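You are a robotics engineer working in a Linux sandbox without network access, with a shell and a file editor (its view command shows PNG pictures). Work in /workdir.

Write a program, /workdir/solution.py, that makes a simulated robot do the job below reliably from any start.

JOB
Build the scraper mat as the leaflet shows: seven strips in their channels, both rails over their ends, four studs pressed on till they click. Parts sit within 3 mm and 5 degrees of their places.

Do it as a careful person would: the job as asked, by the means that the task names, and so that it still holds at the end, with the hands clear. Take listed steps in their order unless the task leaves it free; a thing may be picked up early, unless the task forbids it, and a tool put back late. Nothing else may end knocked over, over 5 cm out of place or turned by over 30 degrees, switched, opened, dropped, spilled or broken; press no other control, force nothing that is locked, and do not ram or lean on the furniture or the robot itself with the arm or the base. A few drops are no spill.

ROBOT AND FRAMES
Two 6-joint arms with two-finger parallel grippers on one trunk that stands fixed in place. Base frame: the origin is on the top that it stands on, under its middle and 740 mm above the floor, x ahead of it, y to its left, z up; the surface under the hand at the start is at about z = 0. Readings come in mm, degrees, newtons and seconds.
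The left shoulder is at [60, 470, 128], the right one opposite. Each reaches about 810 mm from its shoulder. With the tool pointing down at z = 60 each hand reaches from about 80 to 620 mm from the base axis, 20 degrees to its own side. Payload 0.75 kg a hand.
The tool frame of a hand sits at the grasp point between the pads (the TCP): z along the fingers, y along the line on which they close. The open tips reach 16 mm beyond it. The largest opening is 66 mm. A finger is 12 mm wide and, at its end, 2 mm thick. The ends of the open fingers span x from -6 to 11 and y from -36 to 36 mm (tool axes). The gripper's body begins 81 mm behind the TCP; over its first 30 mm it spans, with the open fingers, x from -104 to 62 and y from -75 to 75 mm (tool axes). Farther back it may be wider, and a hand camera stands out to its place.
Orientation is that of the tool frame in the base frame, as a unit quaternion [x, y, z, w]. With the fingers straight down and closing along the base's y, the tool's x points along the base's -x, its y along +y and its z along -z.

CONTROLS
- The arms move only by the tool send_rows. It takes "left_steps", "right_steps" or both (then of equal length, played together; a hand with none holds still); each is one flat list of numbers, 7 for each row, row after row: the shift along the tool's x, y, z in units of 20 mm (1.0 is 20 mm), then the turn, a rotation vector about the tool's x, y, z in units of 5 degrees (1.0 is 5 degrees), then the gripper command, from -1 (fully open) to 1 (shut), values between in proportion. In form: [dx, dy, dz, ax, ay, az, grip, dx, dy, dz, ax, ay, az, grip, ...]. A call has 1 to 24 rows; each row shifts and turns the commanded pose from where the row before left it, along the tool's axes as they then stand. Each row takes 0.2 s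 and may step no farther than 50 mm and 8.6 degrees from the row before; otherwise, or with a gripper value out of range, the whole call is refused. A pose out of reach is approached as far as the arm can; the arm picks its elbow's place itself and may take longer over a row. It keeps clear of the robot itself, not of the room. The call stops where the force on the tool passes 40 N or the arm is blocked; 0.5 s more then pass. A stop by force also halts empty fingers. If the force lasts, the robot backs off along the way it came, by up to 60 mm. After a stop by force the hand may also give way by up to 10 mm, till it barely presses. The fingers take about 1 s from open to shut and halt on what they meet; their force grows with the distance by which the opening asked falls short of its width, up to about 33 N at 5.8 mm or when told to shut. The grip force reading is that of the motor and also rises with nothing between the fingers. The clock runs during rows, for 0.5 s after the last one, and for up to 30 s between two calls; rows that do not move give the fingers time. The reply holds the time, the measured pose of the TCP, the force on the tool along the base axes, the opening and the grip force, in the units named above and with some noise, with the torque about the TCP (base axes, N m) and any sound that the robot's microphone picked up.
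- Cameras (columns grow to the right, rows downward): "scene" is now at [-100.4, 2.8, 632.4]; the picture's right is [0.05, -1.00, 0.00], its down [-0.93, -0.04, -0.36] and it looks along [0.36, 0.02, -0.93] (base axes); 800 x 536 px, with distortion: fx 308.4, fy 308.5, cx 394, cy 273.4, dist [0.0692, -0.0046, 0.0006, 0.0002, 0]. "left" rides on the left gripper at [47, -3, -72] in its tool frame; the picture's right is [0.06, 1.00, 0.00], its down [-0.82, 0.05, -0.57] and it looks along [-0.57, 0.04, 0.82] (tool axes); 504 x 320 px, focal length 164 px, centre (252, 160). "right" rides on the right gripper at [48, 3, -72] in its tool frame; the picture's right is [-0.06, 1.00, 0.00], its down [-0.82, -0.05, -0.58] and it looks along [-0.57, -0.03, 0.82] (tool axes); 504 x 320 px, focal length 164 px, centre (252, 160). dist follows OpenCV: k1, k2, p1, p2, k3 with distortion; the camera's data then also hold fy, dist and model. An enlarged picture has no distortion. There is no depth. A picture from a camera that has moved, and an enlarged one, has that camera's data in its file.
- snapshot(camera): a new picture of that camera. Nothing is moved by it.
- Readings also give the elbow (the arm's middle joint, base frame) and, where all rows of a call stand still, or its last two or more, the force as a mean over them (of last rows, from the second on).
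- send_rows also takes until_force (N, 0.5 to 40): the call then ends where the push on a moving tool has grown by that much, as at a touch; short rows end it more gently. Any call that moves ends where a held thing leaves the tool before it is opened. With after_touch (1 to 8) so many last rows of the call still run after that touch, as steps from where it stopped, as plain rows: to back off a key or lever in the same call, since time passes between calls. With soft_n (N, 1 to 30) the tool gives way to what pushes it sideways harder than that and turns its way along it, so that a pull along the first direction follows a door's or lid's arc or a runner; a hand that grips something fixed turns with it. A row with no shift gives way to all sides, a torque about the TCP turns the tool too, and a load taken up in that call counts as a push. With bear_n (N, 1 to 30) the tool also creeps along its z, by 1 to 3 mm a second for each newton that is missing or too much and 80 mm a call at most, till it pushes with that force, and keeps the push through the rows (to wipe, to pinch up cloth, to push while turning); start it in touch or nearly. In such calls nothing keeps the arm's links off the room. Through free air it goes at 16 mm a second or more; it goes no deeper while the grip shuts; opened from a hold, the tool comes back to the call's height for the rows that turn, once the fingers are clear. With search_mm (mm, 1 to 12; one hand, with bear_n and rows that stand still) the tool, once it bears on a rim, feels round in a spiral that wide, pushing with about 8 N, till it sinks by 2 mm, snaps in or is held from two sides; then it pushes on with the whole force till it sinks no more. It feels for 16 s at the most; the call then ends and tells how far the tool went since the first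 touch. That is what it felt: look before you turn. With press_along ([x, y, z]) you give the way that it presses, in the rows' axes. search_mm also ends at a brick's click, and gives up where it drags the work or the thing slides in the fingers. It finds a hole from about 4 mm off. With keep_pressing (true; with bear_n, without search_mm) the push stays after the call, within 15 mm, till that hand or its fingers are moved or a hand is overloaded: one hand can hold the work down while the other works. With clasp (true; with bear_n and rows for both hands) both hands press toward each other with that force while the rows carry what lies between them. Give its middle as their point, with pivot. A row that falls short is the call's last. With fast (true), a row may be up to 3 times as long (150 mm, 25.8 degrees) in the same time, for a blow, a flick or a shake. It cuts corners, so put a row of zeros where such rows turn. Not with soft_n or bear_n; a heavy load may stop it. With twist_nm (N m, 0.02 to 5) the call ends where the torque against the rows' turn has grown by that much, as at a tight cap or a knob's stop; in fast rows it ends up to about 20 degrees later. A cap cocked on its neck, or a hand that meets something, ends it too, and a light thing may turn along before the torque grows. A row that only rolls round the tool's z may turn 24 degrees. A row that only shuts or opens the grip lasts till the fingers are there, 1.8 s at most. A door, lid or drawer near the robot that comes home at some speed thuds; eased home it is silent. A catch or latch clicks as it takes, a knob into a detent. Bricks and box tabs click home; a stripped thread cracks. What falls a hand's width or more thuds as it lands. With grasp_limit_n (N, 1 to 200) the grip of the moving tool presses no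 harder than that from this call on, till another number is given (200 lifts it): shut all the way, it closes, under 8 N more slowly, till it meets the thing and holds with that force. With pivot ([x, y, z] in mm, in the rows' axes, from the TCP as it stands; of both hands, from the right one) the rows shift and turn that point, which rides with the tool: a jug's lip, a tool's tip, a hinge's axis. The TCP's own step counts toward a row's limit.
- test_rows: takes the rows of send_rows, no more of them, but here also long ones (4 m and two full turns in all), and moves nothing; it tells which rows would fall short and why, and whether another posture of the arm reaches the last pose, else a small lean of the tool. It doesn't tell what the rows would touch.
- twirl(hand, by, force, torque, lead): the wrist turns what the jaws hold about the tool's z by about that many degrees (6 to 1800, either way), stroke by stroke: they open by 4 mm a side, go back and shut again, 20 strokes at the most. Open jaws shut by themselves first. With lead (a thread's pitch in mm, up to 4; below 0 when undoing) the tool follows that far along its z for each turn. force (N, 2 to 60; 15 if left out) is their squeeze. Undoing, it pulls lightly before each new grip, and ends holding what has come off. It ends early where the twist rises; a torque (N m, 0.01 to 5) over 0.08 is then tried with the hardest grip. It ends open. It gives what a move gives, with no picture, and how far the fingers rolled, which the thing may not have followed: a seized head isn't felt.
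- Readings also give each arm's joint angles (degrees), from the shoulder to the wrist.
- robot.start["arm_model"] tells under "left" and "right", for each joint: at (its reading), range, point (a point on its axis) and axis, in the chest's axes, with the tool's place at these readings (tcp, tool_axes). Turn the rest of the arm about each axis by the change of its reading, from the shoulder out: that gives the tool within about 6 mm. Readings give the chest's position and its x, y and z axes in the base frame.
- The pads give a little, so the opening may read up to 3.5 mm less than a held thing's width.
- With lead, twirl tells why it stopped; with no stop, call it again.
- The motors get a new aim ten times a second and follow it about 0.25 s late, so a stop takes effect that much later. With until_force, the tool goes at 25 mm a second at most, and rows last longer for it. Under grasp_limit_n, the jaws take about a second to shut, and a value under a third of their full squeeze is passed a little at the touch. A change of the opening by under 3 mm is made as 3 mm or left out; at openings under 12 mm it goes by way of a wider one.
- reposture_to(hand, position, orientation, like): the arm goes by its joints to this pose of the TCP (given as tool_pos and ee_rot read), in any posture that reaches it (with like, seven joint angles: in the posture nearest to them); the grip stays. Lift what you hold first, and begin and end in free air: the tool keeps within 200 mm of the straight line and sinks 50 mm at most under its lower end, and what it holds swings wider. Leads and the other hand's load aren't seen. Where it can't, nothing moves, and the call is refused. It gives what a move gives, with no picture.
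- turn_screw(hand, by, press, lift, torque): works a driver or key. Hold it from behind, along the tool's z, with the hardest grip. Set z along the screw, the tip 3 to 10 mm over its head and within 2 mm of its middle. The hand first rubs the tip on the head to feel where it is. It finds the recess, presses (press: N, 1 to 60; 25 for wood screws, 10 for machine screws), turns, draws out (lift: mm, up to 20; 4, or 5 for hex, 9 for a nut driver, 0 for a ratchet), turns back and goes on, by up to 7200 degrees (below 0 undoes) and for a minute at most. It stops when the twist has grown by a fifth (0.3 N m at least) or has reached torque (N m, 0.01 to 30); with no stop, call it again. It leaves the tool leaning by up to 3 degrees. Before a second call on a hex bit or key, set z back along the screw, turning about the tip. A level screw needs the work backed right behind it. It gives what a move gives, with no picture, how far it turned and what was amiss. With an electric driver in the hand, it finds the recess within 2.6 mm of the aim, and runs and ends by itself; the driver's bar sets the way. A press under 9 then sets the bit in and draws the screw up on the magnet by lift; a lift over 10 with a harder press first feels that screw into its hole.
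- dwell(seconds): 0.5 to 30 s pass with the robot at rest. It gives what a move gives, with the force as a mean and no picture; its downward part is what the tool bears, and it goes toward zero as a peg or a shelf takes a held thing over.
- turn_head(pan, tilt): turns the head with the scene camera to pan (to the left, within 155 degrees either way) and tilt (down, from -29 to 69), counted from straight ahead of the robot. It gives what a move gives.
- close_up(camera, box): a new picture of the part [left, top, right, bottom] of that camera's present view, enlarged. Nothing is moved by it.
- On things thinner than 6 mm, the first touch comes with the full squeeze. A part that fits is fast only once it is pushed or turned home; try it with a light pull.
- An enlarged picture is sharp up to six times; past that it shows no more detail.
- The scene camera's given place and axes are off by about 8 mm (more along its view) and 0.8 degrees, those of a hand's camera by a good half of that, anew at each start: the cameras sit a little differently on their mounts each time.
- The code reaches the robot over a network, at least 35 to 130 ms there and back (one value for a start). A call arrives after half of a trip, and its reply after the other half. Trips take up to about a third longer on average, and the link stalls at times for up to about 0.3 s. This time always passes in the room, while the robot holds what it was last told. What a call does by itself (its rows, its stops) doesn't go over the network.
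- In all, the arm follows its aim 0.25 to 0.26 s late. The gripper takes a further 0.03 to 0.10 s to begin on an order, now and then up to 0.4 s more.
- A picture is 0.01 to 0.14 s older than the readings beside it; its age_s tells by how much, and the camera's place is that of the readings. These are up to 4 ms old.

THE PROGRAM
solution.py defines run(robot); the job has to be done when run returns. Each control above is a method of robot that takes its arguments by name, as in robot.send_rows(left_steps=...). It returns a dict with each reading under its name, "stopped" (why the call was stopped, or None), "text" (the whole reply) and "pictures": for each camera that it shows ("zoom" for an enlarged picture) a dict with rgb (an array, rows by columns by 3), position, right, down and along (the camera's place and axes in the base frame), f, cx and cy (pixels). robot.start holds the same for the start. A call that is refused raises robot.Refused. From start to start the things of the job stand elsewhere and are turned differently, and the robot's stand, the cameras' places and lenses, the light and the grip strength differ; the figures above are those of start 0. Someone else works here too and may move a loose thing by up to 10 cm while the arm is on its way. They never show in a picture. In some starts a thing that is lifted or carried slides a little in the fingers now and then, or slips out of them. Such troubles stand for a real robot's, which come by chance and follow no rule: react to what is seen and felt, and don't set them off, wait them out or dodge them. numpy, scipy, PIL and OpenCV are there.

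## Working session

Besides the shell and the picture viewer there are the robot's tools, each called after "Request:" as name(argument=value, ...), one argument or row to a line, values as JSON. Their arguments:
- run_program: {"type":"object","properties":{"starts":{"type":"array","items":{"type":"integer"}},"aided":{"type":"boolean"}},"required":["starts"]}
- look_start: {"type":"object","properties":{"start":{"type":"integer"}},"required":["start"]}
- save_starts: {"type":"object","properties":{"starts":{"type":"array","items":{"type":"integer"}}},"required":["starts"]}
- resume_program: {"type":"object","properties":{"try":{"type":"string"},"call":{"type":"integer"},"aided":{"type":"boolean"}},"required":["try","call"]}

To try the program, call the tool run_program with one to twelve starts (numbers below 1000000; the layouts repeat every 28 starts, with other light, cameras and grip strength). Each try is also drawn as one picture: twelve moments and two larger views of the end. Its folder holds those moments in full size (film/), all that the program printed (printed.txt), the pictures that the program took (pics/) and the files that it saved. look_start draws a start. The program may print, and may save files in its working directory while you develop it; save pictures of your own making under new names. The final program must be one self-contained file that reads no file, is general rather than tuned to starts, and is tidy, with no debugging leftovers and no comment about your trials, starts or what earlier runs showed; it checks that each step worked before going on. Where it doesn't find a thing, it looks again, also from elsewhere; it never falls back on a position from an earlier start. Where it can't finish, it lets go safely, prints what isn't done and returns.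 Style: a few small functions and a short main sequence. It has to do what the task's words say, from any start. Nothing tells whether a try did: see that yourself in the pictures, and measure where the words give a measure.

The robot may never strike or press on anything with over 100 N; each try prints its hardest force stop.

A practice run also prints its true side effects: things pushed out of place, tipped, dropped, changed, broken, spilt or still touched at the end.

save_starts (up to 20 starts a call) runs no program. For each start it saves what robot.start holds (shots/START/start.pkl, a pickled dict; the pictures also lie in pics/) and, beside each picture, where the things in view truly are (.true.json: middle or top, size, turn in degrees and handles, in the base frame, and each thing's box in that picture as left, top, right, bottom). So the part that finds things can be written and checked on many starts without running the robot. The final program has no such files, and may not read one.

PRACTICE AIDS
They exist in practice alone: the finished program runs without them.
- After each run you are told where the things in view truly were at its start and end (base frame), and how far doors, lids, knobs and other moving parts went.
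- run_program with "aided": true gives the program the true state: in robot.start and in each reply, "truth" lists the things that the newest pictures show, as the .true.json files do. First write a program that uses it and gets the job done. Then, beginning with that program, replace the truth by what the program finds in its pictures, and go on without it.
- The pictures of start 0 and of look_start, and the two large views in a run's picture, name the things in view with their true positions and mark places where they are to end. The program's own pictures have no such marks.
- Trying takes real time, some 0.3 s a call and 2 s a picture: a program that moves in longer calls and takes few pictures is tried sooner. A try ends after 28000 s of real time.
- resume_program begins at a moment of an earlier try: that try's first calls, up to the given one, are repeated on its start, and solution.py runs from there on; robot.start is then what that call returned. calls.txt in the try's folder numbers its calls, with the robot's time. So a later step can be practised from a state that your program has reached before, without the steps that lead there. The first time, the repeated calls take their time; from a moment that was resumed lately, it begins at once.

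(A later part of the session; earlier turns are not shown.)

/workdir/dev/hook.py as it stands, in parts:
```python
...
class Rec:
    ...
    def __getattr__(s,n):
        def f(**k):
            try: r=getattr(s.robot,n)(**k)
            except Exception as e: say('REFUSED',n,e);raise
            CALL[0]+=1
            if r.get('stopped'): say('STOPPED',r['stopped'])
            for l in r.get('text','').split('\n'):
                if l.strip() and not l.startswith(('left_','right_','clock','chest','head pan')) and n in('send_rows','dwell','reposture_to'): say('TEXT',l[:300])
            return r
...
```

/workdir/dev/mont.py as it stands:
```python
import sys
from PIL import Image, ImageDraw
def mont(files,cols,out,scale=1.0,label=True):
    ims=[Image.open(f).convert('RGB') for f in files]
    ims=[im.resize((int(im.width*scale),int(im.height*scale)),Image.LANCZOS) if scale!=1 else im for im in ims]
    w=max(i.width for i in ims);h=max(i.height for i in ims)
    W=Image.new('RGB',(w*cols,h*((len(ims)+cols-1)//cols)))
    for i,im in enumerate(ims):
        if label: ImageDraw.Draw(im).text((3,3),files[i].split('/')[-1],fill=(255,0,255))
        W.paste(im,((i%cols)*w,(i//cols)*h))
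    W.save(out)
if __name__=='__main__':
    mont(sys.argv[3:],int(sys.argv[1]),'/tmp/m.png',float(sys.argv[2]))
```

```bash
cd /workdir && for s in 22 1 18; do echo == $s; sed -n '/CARRY .* rail/,$p' runs/013_start$s/log.txt | grep -E "CARRY|GRIP|SIGHT|RAIL|STUD|SEATED|TROUBLE|TEXT|STOP|\] bed" | cut -c1-130 | head -64; done
```

```text
== 22
[243] CARRY left rail -12 4.574713876089117 [458.7 609.2   0.    0.   -0.    2.1] [466.4  50.2  12.    0.    0.  -90.7]
[244] TEXT left joints allow a turn about the tool's z of: [150.0, -190.0]
[246] TEXT left joints allow a turn about the tool's z of: [150.0, -190.0]
[248] TEXT left joints allow a turn about the tool's z of: [150.0, -190.0]
[249] TEXT left joints allow a turn about the tool's z of: [150.0, -190.0]
[249] GRIP rail [-0.5  0.   1.2  0.  -0.   0. ]
[250] TEXT left joints allow a turn about the tool's z of: [150.0, -190.0]
[251] TEXT left joints allow a turn about the tool's z of: [170.0, -170.0]
[252] TEXT left joints allow a turn about the tool's z of: [120.0, -220.0]
[254] TEXT left joints allow a turn about the tool's z of: [130.0, -220.0]
[255] TEXT left joints allow a turn about the tool's z of: [130.0, -220.0]
[256] TEXT left joints allow a turn about the tool's z of: [130.0, -220.0]
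[257] bed [1.  0.6] [-0. -0. -0. -0. -0. -0.]
[258] SIGHT 1.00 [110.7   1.3  39.3   0.1   0.4 -89.9] grip [-1.   0.   1.2  0.   0.1 -0. ]
[259] TEXT left joints allow a turn about the tool's z of: [120.0, -220.0]
[260] TEXT left joints allow a turn about the tool's z of: [120.0, -220.0]
[261] TEXT left joints allow a turn about the tool's z of: [120.0, -220.0]
[262] TEXT left joints allow a turn about the tool's z of: [130.0, -220.0]
[263] TEXT left joints allow a turn about the tool's z of: [120.0, -220.0]
[264] bed [1.  0.6] [-0.  0. -0. -0. -0.  0.]
[265] SIGHT 1.00 [109.6  -1.4  31.6  -0.   -0.5 -90. ] grip [-0.8 -0.   1.   0.   0.  -0.1]
[265] RAIL hover [ 0.6 -1.4 20.4  0.5 -1.4 18.8]
[266] TEXT left joints allow a turn about the tool's z of: [120.0, -220.0]
[267] TEXT left joints allow a turn about the tool's z of: [120.0, -220.0]
[268] TEXT left joints allow a turn about the tool's z of: [120.0, -220.0]
[269] TEXT left joints allow a turn about the tool's z of: [120.0, -220.0]
[270] TEXT left joints allow a turn about the tool's z of: [120.0, -220.0]
[270] RAIL hover [ 0.   0.8 17.   0.3  0.8 17.7]
[271] TEXT left joints allow a turn about the tool's z of: [120.0, -220.0]
[271] RAIL down [ 1.3  0.2 15.3  0.8  0.2 14.5]
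[272] TEXT left joints allow a turn about the tool's z of: [120.0, -220.0]
[272] RAIL down [ 1.5 -0.   8.3  1.7 -0.   7.7]
[273] bed [1.  0.6] [ 0.1  0.  -0.  -0.  -0.  -0. ]
[274] SIGHT 1.00 [108.8  -0.4  20.8   0.2  -0.3 -90. ] grip [-0.5  0.   1.3 -0.1  0.1 -0.1]
[274] RAIL seen [-0.2 -0.4  8.9 -0.1 -0.4  8.7]
[275] TEXT left joints allow a turn about the tool's z of: [120.0, -220.0]
[276] TEXT left joints allow a turn about the tool's z of: [130.0, -220.0]
[277] TEXT left joints allow a turn about the tool's z of: [170.0, -170.0]
[278] bed [1.  0.6] [-0.2  0.1 -0.  -0.  -0.   0. ]
[278] SEATED rail True
[279] bed [1.  0.6] [-0.  0. -0. -0. -0. -0.]
[280] CARRY right rail -12 2.651922929705897 [ 372.4 -439.1    0.     0.    -0.   -10.7] [248.2  53.   12.   -0.   -0.   89.3]
[281] TEXT right joints allow a turn about the tool's z of: [150.0, -190.0]
[283] TEXT right joints allow a turn about the tool's z of: [150.0, -190.0]
[285] TEXT right joints allow a turn about the tool's z of: [150.0, -190.0]
[286] TEXT right joints allow a turn about the tool's z of: [150.0, -190.0]
[287] TEXT right joints allow a turn about the tool's z of: [150.0, -190.0]
[287] GRIP rail [-0.5  0.  -1.4  0.   0.5  0. ]
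[288] TEXT right joints allow a turn about the tool's z of: [150.0, -190.0]
[289] TEXT right joints allow a turn about the tool's z of: [190.0, -150.0]
[291] TEXT right joints allow a turn about the tool's z of: [190.0, -150.0]
[292] bed [1.  0.8] [ 0.  -0.1 -0.   0.  -0.   0. ]
[293] SIGHT 0.66 [-111.    -0.3   38.2   -0.2    0.    89.9] grip [-1.4 -0.  -1.2  0.   0.6 -0. ]
[294] TEXT right joints allow a turn about the tool's z of: [200.0, -150.0]
[295] TEXT right joints allow a turn about the tool's z of: [200.0, -150.0]
[296] TEXT right joints allow a turn about the tool's z of: [200.0, -150.0]
[297] TEXT right joints allow a turn about the tool's z of: [200.0, -150.0]
[298] bed [1.  0.8] [ 0.  0. -0.  0. -0. -0.]
[299] SIGHT 0.83 [-109.5   -0.8   29.9    0.3    0.1   89.9] grip [-1.7 -0.1 -0.9  0.   0.5 -0. ]
[299] RAIL hover [-0.2 -0.8 18.3 -0.8 -0.8 17.6]
[300] TEXT right joints allow a turn about the tool's z of: [200.0, -150.0]
[301] TEXT right joints allow a turn about the tool's z of: [190.0, -150.0]
[302] TEXT right joints allow a turn about the tool's z of: [200.0, -150.0]
[303] TEXT right joints allow a turn about the tool's z of: [190.0, -150.0]
== 1
[271] CARRY right rail 24 8.191701435405333 [ 323.  -478.5   -0.     0.     0.   -16.6] [460.3  -6.2  12.    0.   -0.  -90.4]
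[272] TEXT right joints allow a turn about the tool's z of: [160.0, -180.0]
[274] TEXT right joints allow a turn about the tool's z of: [160.0, -180.0]
[276] TEXT right joints allow a turn about the tool's z of: [160.0, -180.0]
[277] TEXT right joints allow a turn about the tool's z of: [160.0, -180.0]
[277] GRIP rail [-0.2  0.   1.6  0.   0.   0. ]
[278] TEXT right joints allow a turn about the tool's z of: [160.0, -180.0]
[279] TEXT right joints allow a turn about the tool's z of: [40.0, -300.0]
[281] TEXT right joints allow a turn about the tool's z of: [40.0, -300.0]
[282] TEXT right joints allow a turn about the tool's z of: [40.0, -300.0]
[283] bed [1.  0.4] [-0.  -0.1 -0.   0.  -0.   0. ]
[284] SIGHT 1.00 [109.1   0.1  36.8   2.8   2.6 -89.8] grip [ 0.7 -0.   1.5  0.   3.4  0.1]
[285] TEXT right joints allow a turn about the tool's z of: [40.0, -300.0]
[286] TEXT right joints allow a turn about the tool's z of: [40.0, -300.0]
[287] TEXT right joints allow a turn about the tool's z of: [40.0, -300.0]
[288] TEXT right joints allow a turn about the tool's z of: [40.0, -300.0]
[289] bed [1.  0.4] [ 0.  0. -0.  0. -0.  0.]
[290] SIGHT 1.00 [109.6  -1.2  28.3  -0.9  -1.  -89.8] grip [ 0.6 -0.1  0.3  0.2  2.5  0.2]
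[290] RAIL hover [ 1.1 -1.1 19.1  0.1 -1.2 13.4]
[291] TEXT right joints allow a turn about the tool's z of: [40.0, -300.0]
[292] TEXT right joints allow a turn about the tool's z of: [40.0, -300.0]
[293] TEXT right joints allow a turn about the tool's z of: [40.0, -300.0]
[294] TEXT right joints allow a turn about the tool's z of: [40.0, -300.0]
[295] TEXT right joints allow a turn about the tool's z of: [40.0, -300.0]
[295] RAIL hover [ 1.  -0.4 18.3 -0.4 -0.4 17.3]
[296] TEXT right joints allow a turn about the tool's z of: [40.0, -300.0]
[296] RAIL down [-0.4 -0.8 12.7 -0.2 -0.8 12. ]
[297] TEXT right joints allow a turn about the tool's z of: [40.0, -300.0]
[297] RAIL down [0.3 0.7 6.9 0.5 0.7 8.4]
[298] bed [1.  0.4] [-0. -0. -0.  0. -0. -0.]
[299] SIGHT 1.00 [108.4   0.2  20.8   0.4   0.2 -90. ] grip [ 1.  -0.1  0.5  0.2  2.3  0.2]
[299] RAIL seen [-0.6  0.2  7.9 -0.5  0.2  9.6]
[300] TEXT right joints allow a turn about the tool's z of: [40.0, -300.0]
[301] TEXT right joints allow a turn about the tool's z of: [40.0, -310.0]
[302] TEXT right joints allow a turn about the tool's z of: [150.0, -190.0]
[303] TEXT right joints allow a turn about the tool's z of: [170.0, -170.0]
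[304] bed [1.  0.4] [-1.4 -1.  -0.   0.  -0.  -0.4]
[304] SEATED rail True
[305] bed [1.  0.4] [-0. -0. -0.  0. -0. -0.]
[306] CARRY left rail 0 1.6860713082902115 [362.4 430.5   0.    0.   -0.    3.3] [240.9  -5.1  12.    0.   -0.  -90.8]
[307] TEXT left joints allow a turn about the tool's z of: [180.0, -160.0]
[309] TEXT left joints allow a turn about the tool's z of: [180.0, -160.0]
[311] TEXT left joints allow a turn about the tool's z of: [180.0, -160.0]
[312] TEXT left joints allow a turn about the tool's z of: [180.0, -160.0]
[312] GRIP rail [0.3 0.  1.4 0.  0.1 0. ]
[313] TEXT left joints allow a turn about the tool's z of: [180.0, -160.0]
[314] TEXT left joints allow a turn about the tool's z of: [150.0, -190.0]
[316] TEXT left joints allow a turn about the tool's z of: [150.0, -190.0]
[317] TEXT left joints allow a turn about the tool's z of: [150.0, -190.0]
[318] bed [0.9 0.5] [ 0.  -0.1 -0.  -0.  -0.  -0. ]
[319] SIGHT 0.70 [-112.7    7.1   36.5   -0.5   -1.4  -90. ] grip [-5.6 -0.   1.1  0.  -0.8  0. ]
[320] TEXT left joints allow a turn about the tool's z of: [150.0, -190.0]
[321] TEXT left joints allow a turn about the tool's z of: [150.0, -190.0]
[322] TEXT left joints allow a turn about the tool's z of: [150.0, -190.0]
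[323] TEXT left joints allow a turn about the tool's z of: [150.0, -190.0]
[324] TEXT left joints allow a turn about the tool's z of: [150.0, -190.0]
[325] bed [0.9 0.6] [ 0.  0. -0. -0. -0.  0.]
[326] SIGHT 0.50 [-110.2    0.2   31.8   -0.2   -0.   -90.3] grip [-7.3 -0.1  1.4  0.  -1.   0. ]
[326] RAIL hover [-1.8  0.2 20.2 -0.5  0.2 19.5]
[327] TEXT left joints allow a turn about the tool's z of: [150.0, -190.0]
[328] TEXT left joints allow a turn about the tool's z of: [150.0, -190.0]
[329] TEXT left joints allow a turn about the tool's z of: [150.0, -190.0]
[330] TEXT left joints allow a turn about the tool's z of: [150.0, -190.0]
[331] TEXT left joints allow a turn about the tool's z of: [150.0, -190.0]
== 18
[276] CARRY left rail 0 2.500260195880946 [292.6 568.8   0.    0.   -0.   -2.7] [454.  103.3  12.    0.   -0.  -90.1]
[277] TEXT left joints allow a turn about the tool's z of: [150.0, -190.0]
[279] TEXT left joints allow a turn about the tool's z of: [150.0, -190.0]
[281] TEXT left joints allow a turn about the tool's z of: [150.0, -190.0]
[282] TEXT left joints allow a turn about the tool's z of: [150.0, -190.0]
[282] GRIP rail [-0.8  0.   1.2  0.   0.   0. ]
[283] TEXT left joints allow a turn about the tool's z of: [150.0, -190.0]
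[284] TEXT left joints allow a turn about the tool's z of: [130.0, -210.0]
[286] TEXT left joints allow a turn about the tool's z of: [130.0, -210.0]
[287] bed [0.9 0.5] [-0.  0. -0.  0. -0.  0.]
[288] SIGHT 0.41 [109.9   1.6  34.7   0.5   0.6 -90. ] grip [-1.  -0.   0.6  0.   0.4 -0. ]
[289] TEXT left joints allow a turn about the tool's z of: [130.0, -210.0]
[290] TEXT left joints allow a turn about the tool's z of: [130.0, -210.0]
[291] TEXT left joints allow a turn about the tool's z of: [130.0, -210.0]
[292] TEXT left joints allow a turn about the tool's z of: [130.0, -210.0]
[293] TEXT left joints allow a turn about the tool's z of: [130.0, -210.0]
[294] bed [1.  0.5] [-0.  0. -0.  0. -0.  0.]
[295] SIGHT 0.50 [111.2  -5.9  29.3  -0.3  -1.  -90.1] grip [ 5.9  0.1  0.1 -0.  -0.1  0.1]
[295] RAIL hover [ 1.8 -5.8 19.3  2.4 -5.9 15.2]
[296] TEXT left joints allow a turn about the tool's z of: [130.0, -210.0]
[297] TEXT left joints allow a turn about the tool's z of: [130.0, -210.0]
[298] TEXT left joints allow a turn about the tool's z of: [130.0, -210.0]
[298] RAIL hover [-0.2  0.4 17.3 -0.5  0.4 18.3]
[299] TEXT left joints allow a turn about the tool's z of: [130.0, -210.0]
[299] RAIL down [ 0.8 -2.2 18.5  0.3 -2.2 15.1]
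[300] TEXT left joints allow a turn about the tool's z of: [130.0, -210.0]
[300] RAIL down [ 0.4 -2.5  9.9  0.2 -2.5  6.1]
[301] bed [1.  0.5] [ 0. -0. -0.  0. -0. -0.]
[302] SIGHT 0.52 [108.3  -3.7  22.4   0.1  -0.8 -89.7] grip [ 6.6  0.1  0.5 -0.2  0.8  0.1]
[302] RAIL seen [-0.1 -3.7 11.5 -1.3 -3.8  9.2]
[303] TEXT left joints allow a turn about the tool's z of: [130.0, -210.0]
[303] RAIL swing [-1.4 -4.2  7.9 -0.3 -4.2  8.3]
[304] bed [1.  0.5] [-0.  -0.1 -0.   0.  -0.  -0. ]
[305] SIGHT 0.55 [108.   -4.4  20.4   0.5   0.4 -90. ] grip [ 7.2  0.1  0.1 -0.3  1.5  0.1]
[305] RAIL seen [-1.1 -4.4  7.  -1.  -4.4  9.7]
[306] TEXT left joints allow a turn about the tool's z of: [130.0, -220.0]
[307] TEXT left joints allow a turn about the tool's z of: [130.0, -220.0]
[308] TEXT left joints allow a turn about the tool's z of: [170.0, -170.0]
[309] bed [1.  0.5] [ 0.   0.1 -0.   0.  -0.   0. ]
[309] SEATED rail False
[310] bed [1.  0.5] [-0.  0. -0.  0. -0.  0.]
[311] CARRY right rail -12 4.85213274103581 [ 404.6 -391.3    0.    -0.     0.    31.1] [236.  103.8  12.   -0.   -0.   89.9]
[312] TEXT right joints allow a turn about the tool's z of: [200.0, -150.0]
[314] TEXT right joints allow a turn about the tool's z of: [200.0, -140.0]
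[316] TEXT right joints allow a turn about the tool's z of: [200.0, -140.0]
[317] TEXT right joints allow a turn about the tool's z of: [200.0, -140.0]
[317] GRIP rail [0.7 0.  0.2 0.  0.2 0. ]
[318] TEXT right joints allow a turn about the tool's z of: [200.0, -150.0]
[319] TEXT right joints allow a turn about the tool's z of: [190.0, -150.0]
[321] TEXT right joints allow a turn about the tool's z of: [190.0, -150.0]
[322] bed [1.  0.6] [ 0.   0.1 -0.  -0.  -0.  -0. ]
[323] SIGHT 0.79 [-112.3   -0.3   58.8   -0.9   -0.3   89.8] grip [ 0.7  0.  -0.5  0.   0.1  0. ]
[324] TEXT right joints allow a turn about the tool's z of: [190.0, -150.0]
[325] TEXT right joints allow a turn about the tool's z of: [190.0, -150.0]
[326] TEXT right joints allow a turn about the tool's z of: [190.0, -150.0]
[327] TEXT right joints allow a turn about the tool's z of: [190.0, -150.0]
[328] TEXT right joints allow a turn about the tool's z of: [190.0, -150.0]
[329] bed [1.  0.6] [ 0. -0. -0.  0. -0.  0.]
[330] SIGHT 0.25 [-120.2   -4.3   23.2   -0.5    0.4   90. ] grip [ 0.7  0.  -0.5  0.   0.1  0. ]
[330] RAIL hover [-11.1  -4.3   9.6 -11.2  -4.3  12.7]
[331] TEXT right joints allow a turn about the tool's z of: [190.0, -150.0]
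[332] TEXT right joints allow a turn about the tool's z of: [190.0, -150.0]
[333] TEXT right joints allow a turn about the tool's z of: [190.0, -150.0]
[334] TEXT right joints allow a turn about the tool's z of: [190.0, -150.0]
```

```bash
cd /workdir && sed -i "s/if l.strip() and not l.startswith/if l.strip() and 'joints allow' not in l and not l.startswith/" dev/hook.py; grep -v TEXT runs/013_start18/log.txt | sed -n '/^\[283\]/,/^\[295\]/p;/^\[318\]/,/^\[330\]/p' | grep -E "learn|SIGHT" | cut -c1-150; ls runs/013_start18/o0295* runs/013_start18/o0323* runs/013_start18/o0320*; python dev/mont.py 2 1.3 runs/013_start18/o0295_*.jpg runs/013_start18/o0320_*.jpg
```

```text
[285]   learn l 200 match 0.73 0.73 203 shift [ 2.2  5.9 -6.5] [ 0.83  0.12 -0.52] [ 0.  0.  0.  0. -0.  0.]
[285]   learn l 1 match 0.64 0.69 196 shift [-0.1 -0.1 -0.6] [-0.1   0.05 -0.01] [ 0.  0.  0.  0. -0.  0.]
[288]   learn l 200 match 0.76 1.00 184 shift [-0.6  1.4 -1.5] [0.04 0.07 0.04] [ 0.  0.  0.  0. -0.  0.]
[288]   learn l 1 match 0.74 1.00 173 shift [-0.1  0.1 -0.5] [ 0.01 -0.1   0.04] [ 0.  0.  0.  0. -0.  0.]
[288]   learn l 100 match 0.41 0.74 115 shift [0. 0. 0.] [ 0.  0. -0.] [-0.2 -0.  -0.6  0.   0.4 -0. ]
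[288]   learn l 100 match 0.05 0.83 145 shift [0. 0. 0.] [ 0.  0. -0.] [-0.  0.  0.  0.  0. -0.]
[288] SIGHT 0.41 [109.9   1.6  34.7   0.5   0.6 -90. ] grip [-1.  -0.   0.6  0.   0.4 -0. ]
[295]   learn l 200 match 0.77 0.77 127 shift [-0.2 -0.1 -1. ] [ 0.05  0.04 -0.02] [-0.  0.  0.  0.  0. -0.]
[320]   learn r 200 match 0.78 0.61 306 shift [ 1.2 -1.6  0.2] [0.44 0.05 0.03] [-0.  0.  0.  0. -0.  0.]
[320]   learn r 1 match 0.81 0.64 294 shift [ 0.3 -0.1 -0.1] [0.22 0.01 0.03] [-0.  0.  0.  0. -0.  0.]
[323]   learn r 200 match 0.69 0.16 204 shift [0. 0. 0.] [0. 0. 0.] [-0.  0.  0.  0. -0.  0.]
[323]   learn r 1 match 0.70 0.16 204 shift [0. 0. 0.] [0. 0. 0.] [-0.  0.  0.  0. -0.  0.]
[323]   learn r 200 match 0.78 0.56 204 shift [-2.9 -1.1 20.1] [-0.39 -0.81  0.05] [-0.  0.  0.  0. -0.  0.]
[323]   learn r 1 match 0.80 0.57 293 shift [-0.5  0.4  1.4] [-0.13  0.01 -0.25] [-0.  0.  0.  0. -0.  0.]
[323]   learn r 100 match 0.79 0.89 119 shift [0. 0. 0.] [ 0.  0. -0.] [ 0.   0.  -0.7  0.  -0.1  0. ]
[323]   learn r 100 match 0.51 0.37 63 shift [0. 0. 0.] [ 0.  0. -0.] [0. 0. 0. 0. 0. 0.]
[323] SIGHT 0.79 [-112.3   -0.3   58.8   -0.9   -0.3   89.8] grip [ 0.7  0.  -0.5  0.   0.1  0. ]
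[330]   learn r 200 match 0.65 0.98 195 shift [-7.6 -3.6 -4.7] [-0.14 -0.17 -0.63] [0. 0. 0. 0. 0. 0.]
runs/013_start18/o0295_6.jpg
runs/013_start18/o0295_7.jpg
runs/013_start18/o0295_8.jpg
runs/013_start18/o0320_6.jpg
runs/013_start18/o0323_0.jpg
runs/013_start18/o0323_7.jpg
runs/013_start18/o0323_8.jpg
runs/013_start18/o0323_9.jpg
```

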